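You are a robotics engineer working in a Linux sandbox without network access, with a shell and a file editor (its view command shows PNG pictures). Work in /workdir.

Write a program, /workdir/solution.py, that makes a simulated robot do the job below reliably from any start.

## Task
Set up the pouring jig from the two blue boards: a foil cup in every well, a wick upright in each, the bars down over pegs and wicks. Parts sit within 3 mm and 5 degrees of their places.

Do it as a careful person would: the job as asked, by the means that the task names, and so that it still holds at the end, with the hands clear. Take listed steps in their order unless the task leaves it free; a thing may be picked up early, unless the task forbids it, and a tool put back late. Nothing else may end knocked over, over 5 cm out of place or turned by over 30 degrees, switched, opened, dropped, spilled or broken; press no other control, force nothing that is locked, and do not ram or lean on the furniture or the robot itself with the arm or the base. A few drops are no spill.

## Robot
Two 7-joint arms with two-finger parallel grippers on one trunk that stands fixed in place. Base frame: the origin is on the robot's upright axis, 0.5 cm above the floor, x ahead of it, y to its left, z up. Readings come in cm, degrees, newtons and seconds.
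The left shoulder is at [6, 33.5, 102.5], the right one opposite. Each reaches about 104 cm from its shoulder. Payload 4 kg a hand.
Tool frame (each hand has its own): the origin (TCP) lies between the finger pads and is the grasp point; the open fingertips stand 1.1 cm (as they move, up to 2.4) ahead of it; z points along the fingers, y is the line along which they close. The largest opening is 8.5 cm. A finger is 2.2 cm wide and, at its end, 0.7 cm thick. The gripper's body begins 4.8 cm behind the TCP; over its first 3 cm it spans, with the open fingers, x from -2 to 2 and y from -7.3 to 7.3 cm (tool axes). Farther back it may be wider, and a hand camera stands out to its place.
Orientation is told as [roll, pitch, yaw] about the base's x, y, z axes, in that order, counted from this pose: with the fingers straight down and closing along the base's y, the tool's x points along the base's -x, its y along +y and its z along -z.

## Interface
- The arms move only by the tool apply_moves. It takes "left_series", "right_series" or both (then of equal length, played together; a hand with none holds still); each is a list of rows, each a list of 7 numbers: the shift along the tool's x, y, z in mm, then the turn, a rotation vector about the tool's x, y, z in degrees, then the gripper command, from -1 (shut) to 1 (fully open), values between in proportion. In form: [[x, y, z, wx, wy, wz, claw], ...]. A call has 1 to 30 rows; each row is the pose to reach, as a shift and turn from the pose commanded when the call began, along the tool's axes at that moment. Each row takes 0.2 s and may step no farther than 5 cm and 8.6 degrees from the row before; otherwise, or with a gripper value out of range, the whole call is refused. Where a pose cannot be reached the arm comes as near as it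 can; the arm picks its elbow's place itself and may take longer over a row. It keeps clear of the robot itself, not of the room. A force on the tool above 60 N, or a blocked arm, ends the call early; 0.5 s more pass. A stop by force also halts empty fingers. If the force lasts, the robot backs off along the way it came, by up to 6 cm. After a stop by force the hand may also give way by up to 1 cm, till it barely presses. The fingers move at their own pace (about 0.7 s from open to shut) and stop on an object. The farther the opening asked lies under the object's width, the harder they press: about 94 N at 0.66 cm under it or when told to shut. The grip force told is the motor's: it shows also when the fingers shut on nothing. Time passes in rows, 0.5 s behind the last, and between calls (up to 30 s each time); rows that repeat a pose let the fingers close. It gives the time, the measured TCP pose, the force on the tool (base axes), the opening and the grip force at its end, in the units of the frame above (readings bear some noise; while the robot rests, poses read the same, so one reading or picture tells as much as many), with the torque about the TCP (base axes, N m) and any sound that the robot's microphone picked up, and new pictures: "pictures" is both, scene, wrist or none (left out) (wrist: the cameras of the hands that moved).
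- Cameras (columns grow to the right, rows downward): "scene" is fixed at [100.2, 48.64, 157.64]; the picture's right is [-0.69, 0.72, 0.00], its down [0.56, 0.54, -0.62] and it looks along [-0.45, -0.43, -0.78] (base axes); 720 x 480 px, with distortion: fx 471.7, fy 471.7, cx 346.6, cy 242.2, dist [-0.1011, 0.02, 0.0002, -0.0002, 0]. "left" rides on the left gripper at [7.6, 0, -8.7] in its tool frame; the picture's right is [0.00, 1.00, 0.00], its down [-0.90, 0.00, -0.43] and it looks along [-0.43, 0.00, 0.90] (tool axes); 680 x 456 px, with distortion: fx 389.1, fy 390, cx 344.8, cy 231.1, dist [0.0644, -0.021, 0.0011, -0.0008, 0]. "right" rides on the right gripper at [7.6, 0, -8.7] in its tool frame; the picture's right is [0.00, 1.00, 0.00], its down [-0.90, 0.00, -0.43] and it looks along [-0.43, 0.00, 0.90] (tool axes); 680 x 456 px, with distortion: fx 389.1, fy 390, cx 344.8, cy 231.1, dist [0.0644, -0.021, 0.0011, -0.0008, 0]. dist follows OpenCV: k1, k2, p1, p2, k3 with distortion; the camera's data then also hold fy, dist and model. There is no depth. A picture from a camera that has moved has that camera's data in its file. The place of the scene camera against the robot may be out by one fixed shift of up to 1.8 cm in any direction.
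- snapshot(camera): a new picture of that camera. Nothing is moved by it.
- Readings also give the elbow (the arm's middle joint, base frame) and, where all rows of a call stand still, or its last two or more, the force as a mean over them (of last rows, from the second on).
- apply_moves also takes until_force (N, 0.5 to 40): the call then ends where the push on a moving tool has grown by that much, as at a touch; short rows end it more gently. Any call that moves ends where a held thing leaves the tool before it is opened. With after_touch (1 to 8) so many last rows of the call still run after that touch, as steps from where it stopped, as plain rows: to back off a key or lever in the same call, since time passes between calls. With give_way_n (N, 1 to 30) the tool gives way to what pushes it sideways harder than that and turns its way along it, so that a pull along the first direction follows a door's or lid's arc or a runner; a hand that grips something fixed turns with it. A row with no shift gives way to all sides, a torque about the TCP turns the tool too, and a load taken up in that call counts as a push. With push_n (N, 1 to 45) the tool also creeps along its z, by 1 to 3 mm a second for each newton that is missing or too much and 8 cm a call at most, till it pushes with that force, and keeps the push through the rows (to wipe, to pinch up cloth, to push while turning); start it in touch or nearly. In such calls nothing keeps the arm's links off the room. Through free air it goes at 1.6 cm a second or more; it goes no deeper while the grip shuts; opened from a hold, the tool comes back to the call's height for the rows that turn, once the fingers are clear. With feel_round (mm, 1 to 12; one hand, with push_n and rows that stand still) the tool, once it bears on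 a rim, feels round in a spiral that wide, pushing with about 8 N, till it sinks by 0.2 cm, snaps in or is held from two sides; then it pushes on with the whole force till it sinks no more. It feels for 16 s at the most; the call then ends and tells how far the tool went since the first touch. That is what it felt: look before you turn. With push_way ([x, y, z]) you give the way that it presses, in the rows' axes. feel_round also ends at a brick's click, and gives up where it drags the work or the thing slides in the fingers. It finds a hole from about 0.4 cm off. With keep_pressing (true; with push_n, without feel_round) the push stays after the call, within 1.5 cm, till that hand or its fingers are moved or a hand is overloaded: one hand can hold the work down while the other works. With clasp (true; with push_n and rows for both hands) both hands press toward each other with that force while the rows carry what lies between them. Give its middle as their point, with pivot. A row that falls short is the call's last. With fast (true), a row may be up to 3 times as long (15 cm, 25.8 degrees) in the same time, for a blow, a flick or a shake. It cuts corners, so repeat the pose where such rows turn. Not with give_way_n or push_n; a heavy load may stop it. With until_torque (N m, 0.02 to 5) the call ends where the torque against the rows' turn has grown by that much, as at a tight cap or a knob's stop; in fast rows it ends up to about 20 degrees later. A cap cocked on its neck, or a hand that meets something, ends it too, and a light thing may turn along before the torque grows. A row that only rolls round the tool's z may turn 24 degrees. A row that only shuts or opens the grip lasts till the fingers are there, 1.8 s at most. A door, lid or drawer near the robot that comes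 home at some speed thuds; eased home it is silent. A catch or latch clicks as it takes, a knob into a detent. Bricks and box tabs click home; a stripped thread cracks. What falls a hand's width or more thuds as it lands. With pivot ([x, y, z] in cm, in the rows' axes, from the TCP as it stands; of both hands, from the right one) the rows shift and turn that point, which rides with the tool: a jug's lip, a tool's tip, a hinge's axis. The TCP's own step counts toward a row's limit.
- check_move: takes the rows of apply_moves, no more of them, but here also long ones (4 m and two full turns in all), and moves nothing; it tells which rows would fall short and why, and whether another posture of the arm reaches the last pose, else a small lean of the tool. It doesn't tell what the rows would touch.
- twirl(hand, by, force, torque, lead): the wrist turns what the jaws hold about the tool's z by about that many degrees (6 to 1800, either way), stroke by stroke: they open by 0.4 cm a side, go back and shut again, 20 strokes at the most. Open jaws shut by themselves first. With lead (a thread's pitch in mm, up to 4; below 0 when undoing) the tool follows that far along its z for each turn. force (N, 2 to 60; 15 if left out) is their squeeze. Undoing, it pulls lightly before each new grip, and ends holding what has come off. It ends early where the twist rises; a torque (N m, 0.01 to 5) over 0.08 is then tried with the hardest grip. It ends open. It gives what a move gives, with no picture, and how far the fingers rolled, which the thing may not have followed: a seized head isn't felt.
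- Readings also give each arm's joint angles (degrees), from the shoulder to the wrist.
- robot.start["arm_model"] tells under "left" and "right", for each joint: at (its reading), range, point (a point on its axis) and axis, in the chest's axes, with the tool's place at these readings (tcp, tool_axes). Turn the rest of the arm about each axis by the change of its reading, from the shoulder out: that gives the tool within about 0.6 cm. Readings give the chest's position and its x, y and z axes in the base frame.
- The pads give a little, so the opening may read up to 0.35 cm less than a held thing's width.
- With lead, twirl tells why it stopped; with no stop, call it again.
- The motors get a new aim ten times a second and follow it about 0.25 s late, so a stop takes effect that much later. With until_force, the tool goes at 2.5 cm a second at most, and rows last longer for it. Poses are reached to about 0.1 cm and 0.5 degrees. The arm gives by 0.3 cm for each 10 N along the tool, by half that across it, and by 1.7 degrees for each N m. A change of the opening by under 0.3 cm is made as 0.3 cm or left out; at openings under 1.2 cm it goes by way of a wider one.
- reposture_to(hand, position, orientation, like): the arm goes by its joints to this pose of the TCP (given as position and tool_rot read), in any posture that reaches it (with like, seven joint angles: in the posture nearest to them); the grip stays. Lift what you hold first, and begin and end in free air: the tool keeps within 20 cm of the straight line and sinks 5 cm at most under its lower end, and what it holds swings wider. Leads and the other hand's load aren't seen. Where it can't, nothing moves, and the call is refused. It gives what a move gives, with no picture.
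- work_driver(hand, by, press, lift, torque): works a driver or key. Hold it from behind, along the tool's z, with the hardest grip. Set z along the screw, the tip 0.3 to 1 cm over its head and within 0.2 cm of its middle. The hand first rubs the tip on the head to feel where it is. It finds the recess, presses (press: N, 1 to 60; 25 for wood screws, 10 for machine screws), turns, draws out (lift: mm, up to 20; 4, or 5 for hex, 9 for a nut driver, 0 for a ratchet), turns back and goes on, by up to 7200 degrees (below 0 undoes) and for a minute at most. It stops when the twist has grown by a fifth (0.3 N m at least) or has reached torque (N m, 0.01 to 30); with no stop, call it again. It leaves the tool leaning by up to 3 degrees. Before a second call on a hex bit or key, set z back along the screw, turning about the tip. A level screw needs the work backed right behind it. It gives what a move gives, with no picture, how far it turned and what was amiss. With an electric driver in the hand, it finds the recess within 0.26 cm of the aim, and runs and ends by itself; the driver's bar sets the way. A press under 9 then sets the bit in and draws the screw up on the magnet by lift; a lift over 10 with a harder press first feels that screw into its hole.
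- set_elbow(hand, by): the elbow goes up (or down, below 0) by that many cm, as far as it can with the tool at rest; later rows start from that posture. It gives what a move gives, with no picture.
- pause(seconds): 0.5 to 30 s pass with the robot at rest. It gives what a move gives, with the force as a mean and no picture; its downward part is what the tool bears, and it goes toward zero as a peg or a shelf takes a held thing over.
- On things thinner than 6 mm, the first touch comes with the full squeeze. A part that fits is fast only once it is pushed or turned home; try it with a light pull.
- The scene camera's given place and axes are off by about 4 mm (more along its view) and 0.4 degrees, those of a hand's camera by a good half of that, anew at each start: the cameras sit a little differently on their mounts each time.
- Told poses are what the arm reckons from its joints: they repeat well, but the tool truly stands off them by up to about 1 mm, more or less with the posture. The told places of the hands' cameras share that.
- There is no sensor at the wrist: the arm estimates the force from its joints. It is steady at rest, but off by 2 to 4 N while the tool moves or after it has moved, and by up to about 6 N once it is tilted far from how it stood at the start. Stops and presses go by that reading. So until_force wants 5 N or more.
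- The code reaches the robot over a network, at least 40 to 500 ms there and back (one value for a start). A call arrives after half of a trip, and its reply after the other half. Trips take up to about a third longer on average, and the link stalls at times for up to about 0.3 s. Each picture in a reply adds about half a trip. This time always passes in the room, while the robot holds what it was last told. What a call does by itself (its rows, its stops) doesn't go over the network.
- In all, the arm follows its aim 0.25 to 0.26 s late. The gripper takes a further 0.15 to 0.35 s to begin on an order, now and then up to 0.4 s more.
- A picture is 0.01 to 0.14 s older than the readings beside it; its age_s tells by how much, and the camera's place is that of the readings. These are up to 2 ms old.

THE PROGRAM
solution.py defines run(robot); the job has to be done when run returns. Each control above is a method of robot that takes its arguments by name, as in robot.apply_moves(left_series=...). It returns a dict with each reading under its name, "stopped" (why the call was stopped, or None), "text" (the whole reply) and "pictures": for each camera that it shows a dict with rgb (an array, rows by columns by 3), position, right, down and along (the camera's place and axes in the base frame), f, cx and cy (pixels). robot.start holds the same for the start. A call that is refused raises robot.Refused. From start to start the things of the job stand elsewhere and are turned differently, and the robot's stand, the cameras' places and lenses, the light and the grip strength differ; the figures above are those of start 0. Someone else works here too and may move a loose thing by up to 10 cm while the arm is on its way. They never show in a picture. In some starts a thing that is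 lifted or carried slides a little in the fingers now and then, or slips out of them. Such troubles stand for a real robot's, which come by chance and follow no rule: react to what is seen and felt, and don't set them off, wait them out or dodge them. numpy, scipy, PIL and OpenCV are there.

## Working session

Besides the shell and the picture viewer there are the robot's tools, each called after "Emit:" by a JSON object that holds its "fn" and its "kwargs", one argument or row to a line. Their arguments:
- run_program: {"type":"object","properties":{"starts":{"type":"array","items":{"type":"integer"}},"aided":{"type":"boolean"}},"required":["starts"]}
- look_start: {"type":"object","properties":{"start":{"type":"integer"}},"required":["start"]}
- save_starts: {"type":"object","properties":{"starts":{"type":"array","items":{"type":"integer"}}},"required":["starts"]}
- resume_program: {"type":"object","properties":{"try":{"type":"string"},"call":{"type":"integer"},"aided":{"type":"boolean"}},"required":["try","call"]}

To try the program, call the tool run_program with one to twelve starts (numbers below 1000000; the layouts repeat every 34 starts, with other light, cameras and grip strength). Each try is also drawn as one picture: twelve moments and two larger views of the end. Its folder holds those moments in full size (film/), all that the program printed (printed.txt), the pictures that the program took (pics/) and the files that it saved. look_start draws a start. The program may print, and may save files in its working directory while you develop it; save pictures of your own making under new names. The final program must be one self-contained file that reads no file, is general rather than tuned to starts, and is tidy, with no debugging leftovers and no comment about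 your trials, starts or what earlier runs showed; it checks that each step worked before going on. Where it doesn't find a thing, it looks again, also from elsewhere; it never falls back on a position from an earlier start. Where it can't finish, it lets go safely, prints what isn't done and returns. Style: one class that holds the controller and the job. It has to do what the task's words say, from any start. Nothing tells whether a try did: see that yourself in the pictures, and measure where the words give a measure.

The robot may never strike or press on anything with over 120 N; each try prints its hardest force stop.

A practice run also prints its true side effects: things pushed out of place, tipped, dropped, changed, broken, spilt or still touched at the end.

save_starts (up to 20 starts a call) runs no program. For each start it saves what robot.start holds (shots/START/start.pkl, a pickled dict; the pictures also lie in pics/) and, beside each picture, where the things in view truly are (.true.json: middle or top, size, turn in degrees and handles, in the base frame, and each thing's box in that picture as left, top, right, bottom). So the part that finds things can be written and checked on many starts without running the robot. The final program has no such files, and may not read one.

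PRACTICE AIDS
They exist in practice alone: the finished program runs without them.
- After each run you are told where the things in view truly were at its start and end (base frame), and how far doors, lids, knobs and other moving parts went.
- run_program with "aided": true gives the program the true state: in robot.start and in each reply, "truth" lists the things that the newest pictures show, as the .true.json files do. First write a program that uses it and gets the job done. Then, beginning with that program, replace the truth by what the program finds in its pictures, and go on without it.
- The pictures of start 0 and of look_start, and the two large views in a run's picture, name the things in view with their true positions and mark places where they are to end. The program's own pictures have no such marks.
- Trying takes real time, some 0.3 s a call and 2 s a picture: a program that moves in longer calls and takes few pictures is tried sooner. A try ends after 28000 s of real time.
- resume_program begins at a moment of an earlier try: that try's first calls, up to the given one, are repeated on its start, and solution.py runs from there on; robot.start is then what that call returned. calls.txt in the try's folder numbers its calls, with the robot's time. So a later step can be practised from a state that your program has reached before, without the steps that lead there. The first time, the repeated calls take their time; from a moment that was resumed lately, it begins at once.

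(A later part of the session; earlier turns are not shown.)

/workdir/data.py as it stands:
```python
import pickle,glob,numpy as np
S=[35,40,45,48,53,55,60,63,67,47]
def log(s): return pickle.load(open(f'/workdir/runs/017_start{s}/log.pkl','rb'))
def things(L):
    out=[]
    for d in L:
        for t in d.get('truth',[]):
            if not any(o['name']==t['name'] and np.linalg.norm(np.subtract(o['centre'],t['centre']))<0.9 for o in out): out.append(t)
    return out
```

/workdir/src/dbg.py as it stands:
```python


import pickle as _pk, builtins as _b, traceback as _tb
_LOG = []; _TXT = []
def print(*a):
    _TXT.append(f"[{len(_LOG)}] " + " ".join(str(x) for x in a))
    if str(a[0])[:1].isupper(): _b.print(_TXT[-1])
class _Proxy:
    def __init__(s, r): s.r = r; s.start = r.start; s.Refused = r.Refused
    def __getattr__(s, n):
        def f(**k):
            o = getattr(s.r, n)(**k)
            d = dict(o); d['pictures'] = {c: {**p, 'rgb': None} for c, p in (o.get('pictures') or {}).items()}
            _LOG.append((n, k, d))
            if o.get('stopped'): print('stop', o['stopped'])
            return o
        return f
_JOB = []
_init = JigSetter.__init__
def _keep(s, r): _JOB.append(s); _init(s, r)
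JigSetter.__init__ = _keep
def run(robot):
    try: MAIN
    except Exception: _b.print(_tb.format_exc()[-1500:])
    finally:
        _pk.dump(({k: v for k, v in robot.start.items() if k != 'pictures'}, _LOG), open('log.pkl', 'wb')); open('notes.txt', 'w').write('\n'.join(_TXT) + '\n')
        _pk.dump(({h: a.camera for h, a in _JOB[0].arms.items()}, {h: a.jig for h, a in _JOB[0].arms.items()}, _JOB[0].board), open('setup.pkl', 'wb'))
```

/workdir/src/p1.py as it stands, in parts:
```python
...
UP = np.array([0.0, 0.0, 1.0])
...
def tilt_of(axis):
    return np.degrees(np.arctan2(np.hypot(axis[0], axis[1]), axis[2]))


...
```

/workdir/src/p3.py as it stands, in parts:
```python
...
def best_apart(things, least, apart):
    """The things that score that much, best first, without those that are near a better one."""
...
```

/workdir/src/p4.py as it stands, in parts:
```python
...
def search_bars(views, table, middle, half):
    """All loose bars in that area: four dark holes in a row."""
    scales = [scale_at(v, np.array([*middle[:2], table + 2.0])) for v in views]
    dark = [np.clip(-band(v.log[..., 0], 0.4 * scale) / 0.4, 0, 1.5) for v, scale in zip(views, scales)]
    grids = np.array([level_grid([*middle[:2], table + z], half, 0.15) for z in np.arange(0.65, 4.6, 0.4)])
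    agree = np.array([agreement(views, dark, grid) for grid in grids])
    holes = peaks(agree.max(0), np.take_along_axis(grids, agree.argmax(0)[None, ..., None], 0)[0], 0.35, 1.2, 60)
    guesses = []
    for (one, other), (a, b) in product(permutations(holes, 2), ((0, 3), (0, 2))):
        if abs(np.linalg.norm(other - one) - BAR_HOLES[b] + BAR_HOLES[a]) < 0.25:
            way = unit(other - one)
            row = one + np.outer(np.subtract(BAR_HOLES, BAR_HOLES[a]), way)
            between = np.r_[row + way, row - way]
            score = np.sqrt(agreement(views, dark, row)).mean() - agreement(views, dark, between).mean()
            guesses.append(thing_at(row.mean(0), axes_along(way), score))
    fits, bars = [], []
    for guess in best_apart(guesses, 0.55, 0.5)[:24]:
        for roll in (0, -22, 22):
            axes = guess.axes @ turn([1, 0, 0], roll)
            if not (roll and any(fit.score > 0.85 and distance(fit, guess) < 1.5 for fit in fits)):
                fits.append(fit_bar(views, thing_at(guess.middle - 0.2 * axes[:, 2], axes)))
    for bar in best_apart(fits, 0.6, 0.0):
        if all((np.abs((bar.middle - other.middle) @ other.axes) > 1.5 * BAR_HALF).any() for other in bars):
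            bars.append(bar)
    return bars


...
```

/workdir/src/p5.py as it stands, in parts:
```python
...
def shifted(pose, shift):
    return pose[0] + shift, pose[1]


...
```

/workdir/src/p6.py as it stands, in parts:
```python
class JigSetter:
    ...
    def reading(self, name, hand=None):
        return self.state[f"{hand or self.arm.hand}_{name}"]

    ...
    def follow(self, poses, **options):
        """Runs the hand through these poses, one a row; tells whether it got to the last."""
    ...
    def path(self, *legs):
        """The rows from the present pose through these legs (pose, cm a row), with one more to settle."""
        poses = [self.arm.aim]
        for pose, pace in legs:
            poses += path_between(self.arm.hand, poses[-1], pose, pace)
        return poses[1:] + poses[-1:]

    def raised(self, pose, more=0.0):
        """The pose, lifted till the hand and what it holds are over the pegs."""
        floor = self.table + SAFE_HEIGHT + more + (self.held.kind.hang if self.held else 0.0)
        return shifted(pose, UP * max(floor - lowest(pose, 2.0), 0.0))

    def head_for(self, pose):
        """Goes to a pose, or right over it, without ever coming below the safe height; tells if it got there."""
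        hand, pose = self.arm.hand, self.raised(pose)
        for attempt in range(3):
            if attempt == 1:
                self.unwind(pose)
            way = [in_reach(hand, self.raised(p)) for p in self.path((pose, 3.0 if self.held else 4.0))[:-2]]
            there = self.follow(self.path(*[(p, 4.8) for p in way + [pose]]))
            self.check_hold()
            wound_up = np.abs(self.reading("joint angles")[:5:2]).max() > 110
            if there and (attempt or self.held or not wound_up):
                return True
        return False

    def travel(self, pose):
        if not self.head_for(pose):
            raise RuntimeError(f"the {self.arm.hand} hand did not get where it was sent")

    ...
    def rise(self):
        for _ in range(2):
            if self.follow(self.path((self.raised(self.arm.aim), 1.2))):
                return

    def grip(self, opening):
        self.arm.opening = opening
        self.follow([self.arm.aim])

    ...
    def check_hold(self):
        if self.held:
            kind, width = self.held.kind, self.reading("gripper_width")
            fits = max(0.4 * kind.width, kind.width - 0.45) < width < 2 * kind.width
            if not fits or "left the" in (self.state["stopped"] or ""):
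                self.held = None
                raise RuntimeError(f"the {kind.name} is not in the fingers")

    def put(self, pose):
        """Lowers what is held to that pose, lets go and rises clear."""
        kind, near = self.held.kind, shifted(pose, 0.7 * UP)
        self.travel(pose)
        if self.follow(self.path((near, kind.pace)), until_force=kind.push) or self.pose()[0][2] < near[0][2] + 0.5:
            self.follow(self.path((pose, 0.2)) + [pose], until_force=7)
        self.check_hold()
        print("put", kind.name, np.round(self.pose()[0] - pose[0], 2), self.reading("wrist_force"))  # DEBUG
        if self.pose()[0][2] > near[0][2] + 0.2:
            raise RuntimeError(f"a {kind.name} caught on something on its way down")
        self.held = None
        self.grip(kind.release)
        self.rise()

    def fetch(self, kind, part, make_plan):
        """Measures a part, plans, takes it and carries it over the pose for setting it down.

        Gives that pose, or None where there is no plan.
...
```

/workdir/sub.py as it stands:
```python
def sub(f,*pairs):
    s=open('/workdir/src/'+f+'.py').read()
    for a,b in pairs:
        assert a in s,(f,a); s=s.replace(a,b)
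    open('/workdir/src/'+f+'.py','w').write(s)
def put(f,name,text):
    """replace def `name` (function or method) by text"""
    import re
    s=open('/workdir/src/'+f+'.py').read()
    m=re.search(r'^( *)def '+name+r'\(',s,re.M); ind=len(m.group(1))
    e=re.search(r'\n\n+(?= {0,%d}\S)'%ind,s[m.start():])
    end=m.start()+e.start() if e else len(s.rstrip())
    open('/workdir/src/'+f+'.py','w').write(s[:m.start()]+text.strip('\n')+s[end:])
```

```bash
cd /workdir && cat src/p1.py
```

```text
"""Sets up a tea light pouring jig: a cup in every well, a wick in every cup, bars on top.

Lengths are in cm, angles in degrees, places in the robot's base frame.
"""
from contextlib import suppress
from functools import cache
from itertools import permutations, product
from types import SimpleNamespace as Record

import cv2
import numpy as np
from scipy.spatial.transform import Rotation

# The robot.
HANDS = ("left", "right")
SHOULDER = {"left": np.array([6.0, 33.5, 102.5]), "right": np.array([6.0, -33.5, 102.5])}
UPPER_ARM, FOREARM, WRIST_BACK = 42.1, 31.4, 31.0
WRIST_FAR = 71.8                        # how far the wrist's centre may be from the shoulder
WRIST_ALOFT = np.array([48.0, 0.0, 34.0])
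CAMERA_AT = np.array([7.6, 0.0, -8.7])
CAMERA_TILT = 25.5
WIDE_OPEN, NARROW_OPEN = 8.5, 0.7
FELT = 0.19                             # the least mean grip force that stands out from the noise
UP = np.array([0.0, 0.0, 1.0])
DOWN = np.diag([1.0, -1.0, -1.0])       # tool axes with the fingers down and the camera ahead
TOLD_ZERO = np.diag([-1.0, 1.0, -1.0])  # tool axes from which the robot counts its orientations
HAND_BOXES = [(-2.0, 2.0, -4.0, 4.0, -7.8, -4.8), (-4.3, 4.3, -4.3, 4.3, -31.0, -7.8),
              (3.5, 9.8, -2.2, 2.2, -12.5, -8.0), (4.3, 7.5, -4.7, 4.7, -17.0, -14.0)]
PAD_EDGES = np.array([                  # edges of an open finger that its camera sees, in the tool frame
    [(1.1, 4.91, -2.4), (1.1, 4.91, -0.8)], [(1.1, 4.4, -2.4), (1.1, 4.4, 0.3)],
    [(-1.1, 4.26, -2.4), (-1.1, 4.26, 0.2)], [(-0.4, 4.25, 1.06), (0.4, 4.25, 1.06)],
    [(1.0, 4.38, 0.85), (1.0, 4.75, 0.85)], [(0.68, 4.5, -2.65), (0.68, 4.8, -2.65)]])

# The things. Heights count from the table top.
TABLE_GUESS = 76.0                      # only where the first look begins
JIG_HALF, JIG_TOP, WELL_FLOOR, WELL_RADIUS = np.array([12.5, 7.1]), 1.9, 1.4, 2.1
PEG_TOP, PEG_CAP = 5.5, 5.38
SAFE_HEIGHT = 6.4                       # nothing moves sideways below this
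ELBOW_HEIGHT = 14.0                     # an elbow that sinks below this is lifted
COLUMNS = (-8.7, -2.9, 2.9, 8.7)
WELLS = np.array([(a, b, WELL_FLOOR) for a in COLUMNS for b in (-2.6, 2.6)])
PEGS = np.array([(a, b, PEG_CAP) for a in COLUMNS for b in (-5.9, 5.9)])
BOARD_TOP = 0.8
BOARD_HALF = {"left": np.array([9.75, 9.75]), "right": np.array([13.0, 8.5])}
CUP_RADIUS, CUP_HEIGHT, CUP_FLOOR = 1.94, 1.6, 1.58
WICK_LENGTH, TAB_RADIUS = 3.5, 0.625
LYING_TILT, LYING_HEIGHT = 98.5, 0.38   # how a wick rests on its tab's edge and its tip
BAR_HALF, BAR_HOLES, HOLE_RADII = np.array([7.0, 0.9, 0.45]), (-5.9, -2.6, 2.6, 5.9), (0.51, 0.45, 0.45, 0.51)

# Where a camera looks from: its aim's shift outward and to the left, its distance, its tilt outward
# and to the left, and its spin.
OVERHEAD_STATIONS = [(-3, 0, 30, 0, 0, 0), (-3, 0, 28, 12, 15, 0)]
CALIBRATION_STATIONS = [(0, 0, 22, 0, 20, 60), (-7, 0, 22, -10, 0, 25), (0, 0, 22, 0, -20, -60),
                        (0, 9, 22, 20, 0, -25), (0, 0, 17, 8, 0, 0), (0, -9, 22, 10, 0, 10)]
JIG_STATIONS = [(-2, 5, 22, -5, -22, 0), (-2, 4, 22, 25, 0, 0), (-2, -4, 22, 25, 0, 0), (-2, -5, 22, -5, 22, 0),
                (-2, 0, 24, -8, 0, 0)]
BOARD_STATIONS = [(-8, 8, 27, 10, -10, 0), (2, 8, 27, 0, -10, 0), (3, 0, 27, -3, 0, 0),
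                  (2, -8, 27, 0, 10, 0), (-8, -8, 27, 10, 10, 0), (-9, 0, 27, 12, 0, 0)]
WIDE_STATIONS = [(17 * np.cos(a) - 3, 19 * np.sin(a), 30, 5, 0, 0) for a in np.radians(range(180, -180, -40))]
CLOSE_STATIONS = [(-1, 0, 21, 24, -17, 0), (-1, 0, 21, 24, 17, 0), (-1, 0, 21, -8, 0, 0)]


# ---------------------------------------------------------------- geometry

def unit(v):
    return v / np.maximum(np.linalg.norm(v, axis=-1, keepdims=True), 1e-15)


def turn(axis, degrees):
    return cv2.Rodrigues(np.asarray(axis, float) * np.radians(degrees))[0]


def heading(v):
    return np.degrees(np.arctan2(v[1], v[0]))


def wrap(degrees, period=360.0):
    return (degrees + period / 2) % period - period / 2


def tilt_of(axis):
    return np.degrees(np.arctan2(np.hypot(axis[0], axis[1]), axis[2]))


def swing(axis):
    """The shortest turn from upright to that axis."""
    return turn(unit(np.array([1e-9 - axis[1], axis[0], 0.0])), tilt_of(axis))


def thing_at(middle, axes, score=1.0):
    """A cup, wick or bar; the last of its axes is upright once it is in place."""
    return Record(middle=middle, axes=axes, axis=axes[:, 2], score=score)


def distance(one, other):
    return np.linalg.norm(one.middle - other.middle)


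def placed(pose, points):
    """Points of a thing that stands level at pose (x, y, z, yaw), in the base frame."""
    return np.asarray(points, float) @ turn(UP, pose[3]).T + pose[:3]


def tip_ahead(opening):
    """How far the finger tips stand ahead of the TCP."""
    return np.interp(opening, [1.8, 3.0, 4.5, 6.0, 8.5], [2.42, 2.35, 2.17, 1.88, 1.1])


def finger_boxes(opening):
    """One finger and its links as boxes in the tool frame: (half x, y from, y to, z from, z to)."""
    y, z = opening / 2, tip_ahead(opening)
    return [(1.1, y, y + 0.7, z - 1.2, z), (1.15, y, y + 1.35, z - 3.75, z - 1.2),
            (1.4, y, y + 3.2, z - 5.2, z - 3.75), (1.9, min(y, 2.0), min(y + 5.6, 7.3), -7.8, z - 5.2)]


def outline(half, z, step):
    """Points round a rectangle, and the outward direction at each."""
    points, normals = [], []
    for axis, sign in product((0, 1), (-1, 1)):
        for along in np.arange(0.6 - half[1 - axis], half[1 - axis] - 0.5, step):
            point, normal = np.array([along, along, z]), np.zeros(3)
            point[axis], normal[axis] = sign * half[axis], sign
            points.append(point)
            normals.append(normal)
    return np.array(points), np.array(normals)


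# ---------------------------------------------------------------- pictures

def make_view(picture, opening, camera):
    """A hand camera's picture with its corrected place and the pixels that the fingers leave free."""
    axes = np.stack([picture[k] for k in ("right", "down", "along")], 1).astype(float)
    view = Record(rgb=picture["rgb"].astype(np.float32), told=(np.array(picture["position"], float), axes),
                  focal=np.array([picture["f"], picture["fy"]]), dist=picture["dist"],
                  middle=np.array([picture["cx"], picture["cy"]]))
    view.log = np.log(cv2.GaussianBlur(view.rgb, (0, 0), 0.7) + 12)
    view.blue = view.log[..., 2] - view.log[..., 0]
    view.pale = (view.log[..., 0] + view.log[..., 2]) / 2 - np.abs(view.blue - camera.grey)
    on_tool = mounted(Record(**{**vars(view), "told": camera.told}), camera.mount)
    hidden = np.zeros(view.blue.shape, np.uint8)
    for (x, y0, y1, z0, z1), side in product(finger_boxes(opening), (-1, 1)):
        corners = product((-x, x), (side * y0, side * y1), (max(z0, -6.0), min(z1 + 0.6, tip_ahead(opening))))
        cv2.fillConvexPoly(hidden, cv2.convexHull(project(on_tool, list(corners)).astype(np.int32)), 1)
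    hidden = cv2.dilate(hidden, np.ones((15, 15), np.uint8))
    hidden[:3], hidden[-3:], hidden[:, :3], hidden[:, -3:] = 1, 1, 1, 1
    view.free = (1 - hidden).astype(np.float32)
    return mounted(view, camera.mount)


def mounted(view, mount):
    """The view with its camera shifted and turned by mount, in the camera's own axes."""
    eye, axes = view.told
    view.eye = eye + axes @ mount[:3]
    view.axes = axes @ Rotation.from_rotvec(mount[3:], degrees=True).as_matrix()
    return view


def project(view, points):
    local = (np.asarray(points, float) - view.eye) @ view.axes
    x, y = np.moveaxis(local[..., :2] / np.maximum(local[..., 2:], 0.5), -1, 0)
    k1, k2, p1, p2, k3 = view.dist
    r = np.minimum(x * x + y * y, 2.0)
    gain = 1 + r * (k1 + r * (k2 + r * k3))
    bent = [x * gain + 2 * p1 * x * y + p2 * (r + 2 * x * x), y * gain + 2 * p2 * x * y + p1 * (r + 2 * y * y)]
    return np.stack(bent, -1) * view.focal + view.middle


def scale_at(view, point):
    """Pixels per cm at that point."""
    return view.focal[0] / max((point - view.eye) @ view.axes[:, 2], 3.0)


def sample(image, pixels):
    grid = np.ascontiguousarray(pixels, np.float32).reshape(len(pixels) if pixels.ndim > 1 else 1, -1, 2)
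    values = cv2.remap(image, grid, None, cv2.INTER_LINEAR, borderMode=cv2.BORDER_REPLICATE)
    return values.reshape(pixels.shape[:-1] + image.shape[2:])


def in_sight(view, points):
    return sample(view.free, project(view, points)) > 0.99


def level_grid(middle, half, step):
    """A level grid of points round middle; rows run along x."""
    xs, ys = (np.arange(-h, h + step / 2, step) for h in half)
    return np.stack(np.broadcast_arrays(xs[:, None], ys[None], 0.0), -1) + middle


def crest(profiles):
    """Where each row is highest, counted from its middle to a part of a sample, and how high."""
    rows, best = np.arange(len(profiles)), profiles[:, 1:-1].argmax(1) + 1
    a, b, c = (profiles[rows, best + k] for k in (-1, 0, 1))
    part = np.clip((a - c) / np.minimum(2 * (a - 2 * b + c), -1e-9), -1, 1)
    return best + part - (profiles.shape[1] - 1) / 2, np.where((b >= a) & (b >= c), b, 0.0)


def cross_cuts(view, points, tangents, reach):
    """Short pixel lines across a curve: their middles, directions and samples half a pixel apart."""
    pixels = project(view, points)
    along = unit(project(view, points + 0.05 * tangents) - pixels + 1e-9)
    across = np.stack([-along[:, 1], along[:, 0]], 1)
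    count = int(2 * reach * scale_at(view, points.mean(0))) + 4
    return pixels, across, pixels[:, None] + across[:, None] * np.arange(-count, count + 1)[:, None] / 2


def find_edges(view, points, tangents, reach):
    """The sharpest change of colour across a curve: pixels, directions across, and which count."""
    pixels, across, cuts = cross_cuts(view, points, tangents, reach)
    colours = cv2.GaussianBlur(sample(view.rgb, cuts), (9, 1), 1.6)
    shift, sharp = crest(np.linalg.norm(colours[:, 2:] - colours[:, :-2], axis=2))
    return pixels + across * shift[:, None] / 2, across, (sharp > 4) & (sample(view.free, cuts).min(1) > 0.99)


def find_spot(view, image, point, radius, reach):
    """The round bright spot of image nearest to a point: its pixel and its contrast."""
    scale, pixel = scale_at(view, point), project(view, point)
    size, span = radius * scale, int(reach * scale) + 2
    pad = int(4 * size) + 2
    steps = np.arange(-span - pad, span + pad + 1.0)
    patch = sample(image, np.stack(np.meshgrid(steps, steps), -1) + pixel)
    blob = cv2.GaussianBlur(patch, (0, 0), 0.6 * size) - cv2.GaussianBlur(patch, (0, 0), 1.1 * size)
    blob = blob[pad:-pad, pad:-pad]
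    row, column = np.unravel_index(blob.argmax(), blob.shape)
    shift, contrast = crest(np.array([blob[row], blob[:, column]]))
    return pixel + shift, contrast.min() * (sample(view.free, pixel + shift) > 0.99)


def robust_fit(misses, state, scale, stiffness):
    """Gauss-Newton steps in which large misses count less and less; stiffness draws the state to zero."""
    state = np.array(state, float)
    spring = np.eye(len(state)) * stiffness
    for width in scale * np.array([4.0, 2.5, 1.5, 1.0, 1.0, 1.0]):
        miss = misses(state)
        slopes = np.stack([(misses(state + 1e-3 * step) - miss) / 1e-3 for step in np.eye(len(state))], 1)
        weighed = slopes / (1 + (miss[:, None] / width) ** 2)
        state -= np.linalg.solve(weighed.T @ slopes + spring + 1e-3 * np.eye(len(state)),
                                 weighed.T @ miss + spring @ state)
    return state


def stamp(points, weights, step):
    """A filter kernel that sums weights at these level offsets."""
    cells = np.round(points[:, :2] / step).astype(int)
    half = np.abs(cells).max()
    kernel = np.zeros((2 * half + 1, 2 * half + 1), np.float32)
    np.add.at(kernel, tuple((cells + half).T), weights)
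    return kernel


def slide(image, kernel):
    return cv2.filter2D(image.astype(np.float32), -1, kernel, borderType=cv2.BORDER_REPLICATE)


def ring_scores(view, grid, step, radius, faint):
    """For each point of a level grid, how much of a ring round it is lined with edges (1 at most)."""
    pixels = project(view, grid)
    flat = cv2.GaussianBlur(sample(view.log, pixels), (0, 0), 0.6)
    edge = ((np.gradient(flat, axis=0) + 1j * np.gradient(flat, axis=1)) ** 2).mean(2)
    edge *= sample(view.free, pixels) / (np.abs(edge) + faint ** 2)
    angles = np.linspace(0, 2 * np.pi, 180, endpoint=False)
    ring = radius * np.stack([np.cos(angles), np.sin(angles)], 1)
    return (slide(edge.real, stamp(ring, np.cos(2 * angles) / 180, step))
            + slide(edge.imag, stamp(ring, np.sin(2 * angles) / 180, step)))


# ---------------------------------------------------------------- finding the jig and the boards

def search_jig(views, table, middle, half):
    """The pose at which eight rings lie like the wells, or None."""
    step = 0.16
    grid = level_grid([*middle[:2], table + JIG_TOP], half, step)
    rings = np.max([ring_scores(v, grid + UP * rise, step, radius, 0.025) for v in views
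                    for rise, radius in ((0.0, WELL_RADIUS), (WELL_FLOOR + CUP_HEIGHT - JIG_TOP, CUP_RADIUS))], 0)
    rings = cv2.GaussianBlur(cv2.dilate(rings, np.ones((3, 3), np.uint8)), (0, 0), 0.8)
    best, pose = 0.38, None
    for yaw in np.arange(-180.0, 0.0, 1.5):
        score = slide(rings, stamp(WELLS @ turn(UP, yaw).T, 1 / 8, step))
        if score.max() > best:
            best, pose = score.max(), np.array([*grid.reshape(-1, 3)[score.argmax()][:2], table, yaw])
    return pose


def jig_marks(view, pose, reach):
    """The jig's top edges and (counted thrice) peg caps in a view: points on the jig, pixels and directions."""
    points, normals = outline(JIG_HALF, JIG_TOP, 1.2)
    world, outward = placed(pose, points), normals @ turn(UP, pose[3]).T
    pixels, across, good = find_edges(view, world, np.cross(UP, outward), reach)
    good &= ((view.eye - world) * outward).sum(1) < 0
    marks = list(zip(points[good], pixels[good], across[good]))
    for peg in PEGS:
        pixel, contrast = find_spot(view, view.blue, placed(pose, peg), 0.22, reach)
        if contrast > 0.04:
            marks += [(peg, pixel, way) for way in np.eye(2)] * 3
    return [np.array([m[k] for m in marks]).reshape(-1, size) for k, size in enumerate((3, 2, 2))]


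def mark_misses(view, pose, marks):
    points, pixels, across = marks
    return ((project(view, placed(pose, points)) - pixels) * across).sum(1)


def fit_jig(views, pose, reaches=(0.5, 0.25), freedom=3):
    """Refines the jig's x, y and yaw (with freedom 4, also its height); tells if its marks agree."""
    ways = np.eye(4)[[0, 1, 3, 2][:freedom]]
    for reach in reaches:
        marks = [jig_marks(v, pose, reach) for v in views]

        def misses(x):
            return np.concatenate([mark_misses(v, pose + x @ ways, m) for v, m in zip(views, marks)])
        pose = pose + robust_fit(misses, np.zeros(freedom), 3 * reach, 0.3) @ ways
    agree = np.abs(misses(np.zeros(freedom))) < 3.3
    pegs = agree[np.concatenate([points[:, 2] == PEG_CAP for points, _, _ in marks])].reshape(-1, 6).all(1).sum()
    due = sum(in_sight(view, placed(pose, PEGS)).sum() for view in views)
    return pose, agree.sum() > max(16, 0.55 * len(agree)) and pegs > 0.4 * due


def calibrate(views, pose, camera):
    """Sets the camera's true place and its grey from its finger pads and views all round the jig.

    Gives the jig's pose, or None where the views do not agree on one.
    """
    pads = Record(**{**vars(views[0]), "told": camera.told, "free": np.ones_like(views[0].free),
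                     "rgb": np.mean([v.rgb for v in views], 0)})
    ends = np.concatenate([PAD_EDGES, PAD_EDGES * [1, -1, 1]])
    points = np.linspace(ends[:, 0], ends[:, 1], 6).reshape(-1, 3)
    tangents = np.tile(unit(ends[:, 1] - ends[:, 0]), (6, 1))
    state = np.r_[fit_jig(views, pose, (1.0, 0.6), 4)[0], camera.mount]
    for reach, scale, pad_weight in ((0.6, 1.5, 0), (0.3, 0.6, 0), (0.3, 1.0, 4), (0.2, 0.6, 4)):
        marks = [jig_marks(mounted(v, state[4:]), state[:4], reach) for v in views]
        pixels, across, good = find_edges(mounted(pads, state[4:]), points, tangents, reach / 2.5)

        def misses(x):
            on_jig = [mark_misses(mounted(v, x[4:]), x[:4], m) for v, m in zip(views, marks)]
            on_pads = ((project(mounted(pads, x[4:]), points) - pixels) * across).sum(1)[good]
            return np.concatenate(on_jig + [on_pads] * pad_weight)
        state = robust_fit(misses, state, scale, scale ** 2 * np.repeat([0, 20, 60], [4, 5, 1]))
    alone = [fit_jig([mounted(view, state[4:])], state[:4]) for view in views]
    if sum(not found or np.abs(pose - state[:4])[:2].max() > 0.2 for pose, found in alone) > 2:
        return None
    camera.mount = state[4:]
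    face = list(product([1.1], (-4.65, 4.65), np.linspace(-2.3, 0.0, 8)))
    red, _, blue = np.log(sample(pads.rgb, project(mounted(pads, camera.mount), face)).mean(0) + 12)
    camera.grey = blue - red
    return state[:4]


def search_board(views, table, middle, half, board_half):
    """The pose of the blue rectangle of that size, or None."""
    step = 0.3
    grid = level_grid([*middle[:2], table + BOARD_TOP], half, step)
    slope, seen = np.zeros((2,) + grid.shape[:2]), 1e-6
    for view in views:
        pixels = project(view, grid)
        change = np.array(np.gradient(cv2.GaussianBlur(sample(view.blue, pixels), (0, 0), 0.8)))
        free = sample(view.free, pixels)
        slope, seen = slope + free * change / (np.hypot(*change) + 0.12), seen + free
    points, normals = outline(board_half, 0.0, step)
    best, pose = 0.3, None
    for yaw in np.arange(-180.0, 0.0, 1.5):
        spin = turn(UP, yaw).T
        score = sum(slide(slope[k] / seen, stamp(points @ spin, -(normals @ spin)[:, k] / len(points), step))
                    for k in (0, 1))
        if score.max() > best:
            best, pose = score.max(), np.array([*grid.reshape(-1, 3)[score.argmax()][:2], table, yaw])
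    return pose
```

```bash
cd /workdir && cp -r src src_bak8 && python3 - <<'E'
from sub import *
sub('p4',("    for bar in best_apart(fits, 0.6, 0.0):\n","    for bar in sorted(best_apart(fits, 0.6, 0.0), key=lambda fit: tilt_of(fit.axis) / 200 - fit.score):\n"))
sub('p6',("there = self.follow(self.path(*[(p, 4.8) for p in way + [pose]]))","there = self.follow(self.path(*[(p, 4.8) for p in way + [pose] * 3]))"))
put('p6','put','''
    def put(self, pose):
        """Lowers what is held to that pose, making up for what the arm falls short by; lets go and rises clear."""
        self.travel(pose)
        pose = shifted(pose, (pose[0] - self.pose()[0]) * [0.8, 0.8, 0])
        kind, near = self.held.kind, shifted(pose, 0.7 * UP)
        down = self.path((self.raised(pose), 1.0), (near, kind.pace))
        if self.follow(down, until_force=kind.push) or self.pose()[0][2] < near[0][2] + 0.5:
            self.follow(self.path((pose, 0.2)) + [pose], until_force=7)
        self.check_hold()
        print("put", kind.name, np.round(self.pose()[0] - pose[0], 2), self.reading("wrist_force"))  # DEBUG
        if self.pose()[0][2] > near[0][2] + 0.2:
            raise RuntimeError(f"a {kind.name} caught on something on its way down")
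        self.held = None
        self.grip(kind.release)
        self.rise()
''')
E
cat build.py; python3 build.py; python3 -c "import solution"; cat lib.py | head -80; ls runs 2>/dev/null | tail -5; ls
```

```text
import glob,sys,os
s=''.join(open(f).read() for f in sorted(glob.glob('/workdir/src/p[0-9].py')))
mode=sys.argv[1] if len(sys.argv)>1 else 'dbg'
if mode=='final': s=''.join(l for l in s.splitlines(True) if '# DEBUG' not in l)
else:
    if mode!='dbg': s+=open(f'/workdir/src/{mode}.py').read()
    s+=open('/workdir/src/dbg.py').read().replace('MAIN','JigSetter(_Proxy(robot)).run()' if mode=='dbg' else 'experiment(_Proxy(robot))')
open('/workdir/solution.py','w').write(s); compile(s,'solution.py','exec'); print(len(s.splitlines()),'lines')
1675 lines
import glob,pickle,time
exec(''.join(open(f).read() for f in sorted(glob.glob('/workdir/src/p[0-9].py'))))
from data import *; from mont import mont
np.set_printoptions(precision=2,suppress=True,linewidth=200)
CAL=pickle.load(open('/workdir/cal.pkl','rb'))
def views_of(s,L,tag,h=HANDS): return [make_view(d['pictures'][d['cam']],8.5,CAL[s][d['cam']]) for d in L if d['tag']==tag and d['cam'] in h]
def bgr(v): return np.ascontiguousarray(v.rgb[...,::-1].astype(np.uint8))
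def draw(im,v,P,col=(0,0,255),closed=False,k=1): cv2.polylines(im,[np.round(((project(v,P)+.5)*k-.5)*16).astype(np.int32)],closed,col,1,cv2.LINE_AA,4)
def crop(v,P,r=3.2,n=220,im=None):
    p=project(v,P); k=n/(2*r*scale_at(v,P)); M=np.array([[k,0,n/2-k*p[0]],[0,k,n/2-k*p[1]]])
    return cv2.warpAffine(bgr(v) if im is None else im,M,(n,n),flags=cv2.INTER_CUBIC),M
def dots(im,M,v,P,col=(0,0,255)):
    for p in project(v,np.reshape(P,(-1,3))): cv2.circle(im,tuple(int(round(a)) for a in M@[*p,1]),1,col,-1)
def grey(a,lo,hi): return cv2.cvtColor(np.clip((a-lo)/(hi-lo)*255,0,255).astype(np.uint8),cv2.COLOR_GRAY2BGR)
import builtins,os
class Log:
    def __init__(s,d):
        s.d=sorted(glob.glob(f'/workdir/runs/*{d}'))[-1]; s.start,s.calls=pickle.load(open(s.d+'/log.pkl','rb')); F=sorted(glob.glob(s.d+'/pics/*.png'),key=lambda f:int(os.path.basename(f).split('_')[0])); s.files=dict(zip(s.shots()[::-1],F[::-1]))
    def reply(s,n):
        d=dict(s.calls[n-1][2]); d['pictures']={c:{**p,'rgb':cv2.imread(s.files[n])[...,::-1].copy()} for c,p in d['pictures'].items()}; return d
    def shots(s,a=0,b=9999): return [i+1 for i,c in enumerate(s.calls) if c[0]=='snapshot' and a<=i+1<=b]
    def state(s,n):
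        while n>0 and s.calls[n-1][0]=='snapshot': n-=1
        return s.calls[n-1][2] if n else s.start
    def truth(s,n,name=''): return [t for t in s.calls[n-1][2].get('truth',[]) if name in t['name']]
    def setup(s):
        f=s.d+'/setup.pkl'
        if not os.path.exists(f):
            j=JigSetter(Replay(s,True)); j.get_bearings(); pickle.dump((j.camera,j.jig,j.board),open(f,'wb'))
        s.camera,s.jig,s.board=pickle.load(open(f,'rb')); return s
    def view(s,n):
        (h,p),=s.reply(n)['pictures'].items(); return make_view(p,s.state(n)[h+'_gripper_width'],s.camera[h])
    def views(s,a,b): return [s.view(n) for n in s.shots(a,b)]
    def seat(s,kind,i,h=None): s.arm=Record(jig=s.jig[h or kind.hand]); return JigSetter.seat(s,kind,i)
class Replay:
    class Refused(Exception): pass
    def __init__(s,L,loose=False): s.L=L; s.start=L.start; s.n=0
    def __getattr__(s,name):
        def f(**k):
            s.n+=1; assert s.L.calls[s.n-1][0]==name,(s.n,name); return s.L.reply(s.n)
        return f
import re,ast
def notes(L,pat=''):
    return [(int(m[1]),m[2]) for m in (re.match(r'\[(\d+)\] (.*)',l) for l in open(L.d+'/notes.txt')) if m and re.match(pat,m[2])]
KIND={k.name:k for k in KINDS}
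def helds(L):
    for n,t in notes(L,'held '):
        m=re.match(r'held (\w+) (\[.*?\]) (\[\[.*\]\])',t); yield n,KIND[m[1]],thing_at(np.array(ast.literal_eval(m[2])),np.array(ast.literal_eval(m[3])))
def runs(p): return [os.path.basename(d) for d in sorted(glob.glob(f'/workdir/runs/{p}*'))]
def trace(L,a,b):
    N=notes(L)
    for n in range(a,b+1):
        name,k,d=L.calls[n-1]
        if name=='snapshot': print(n,'pic')
        else:
            h='left' if 'left_series' in k else 'right'; r=k.get(h+'_series',[[0]*7])
            print(n,h[0],len(r),round((r[-1][6]+1)*4.25,2),np.array(d[h+'_position']),np.round(d[h+'_tool_rot']),'F',np.round(d[h+'_wrist_force']),'w',d[h+'_gripper_width'],d[h+'_grip_force'],(d['stopped'] or '')[:60])
        for m,t in N:
            if m==n and not t.startswith('stop'): print('    ',t[:150])
def pose_at(L,n,h):
    s=L.state(n); return np.array(s[h+'_position'],float), Rotation.from_euler("xyz", s[h+"_tool_rot"], degrees=True).as_matrix()@np.diag([-1.,1,-1])
def hand_at(L,n): return list(L.calls[n-1][2]['pictures'])[0]
def planner(L,h='right'):
    j=JigSetter.__new__(JigSetter); j.arm=Record(hand=h,jig=L.jig[h],camera=L.camera[h]); j.table=L.jig[h][2]; j.board=L.board
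    j.loose={k.name:[] for k in KINDS}; j.seated={k.name:{} for k in KINDS}; j.failed=[]; j.held=None; j.astray=[]
    return j
040_start245
040_start246
040_start247
040_start248
040_start249
R.npy
base.py
build.py
cal.pkl
d0.pkl
data.py
e.py
e1.py
e2.py
geo.py
lib.py
meas.py
meas2.py
mont.py
pics
runs
shots
solution.py
src
src_bak7
src_bak8
src_v1
start0
sub.py
t1.py
t10.py
t11.py
t12.py
t13.py
t14.py
t15.py
t16.py
t17.py
t18.py
t19.py
t2.py
t20.py
t21.py
t22.py
t23.py
t24.py
t25.py
t26.py
t27.py
t28.py
t29.py
t3.py
t30.py
t31.py
t32.py
t33.py
t34.py
t35.py
t36.py
t37.py
t38.py
t39.py
t4.py
t40.py
t41.py
t42.py
t43.py
t44.py
t45.py
t46.py
t47.py
t48.py
t49.py
t5.py
t50.py
t51.py
t52.py
t53.py
t54.py
t55.py
t56.py
t57.py
t58.py
t59.py
t6.py
t7.py
t8.py
t9.py
tm.pkl
truth.py
v
v.png
v1.png
```

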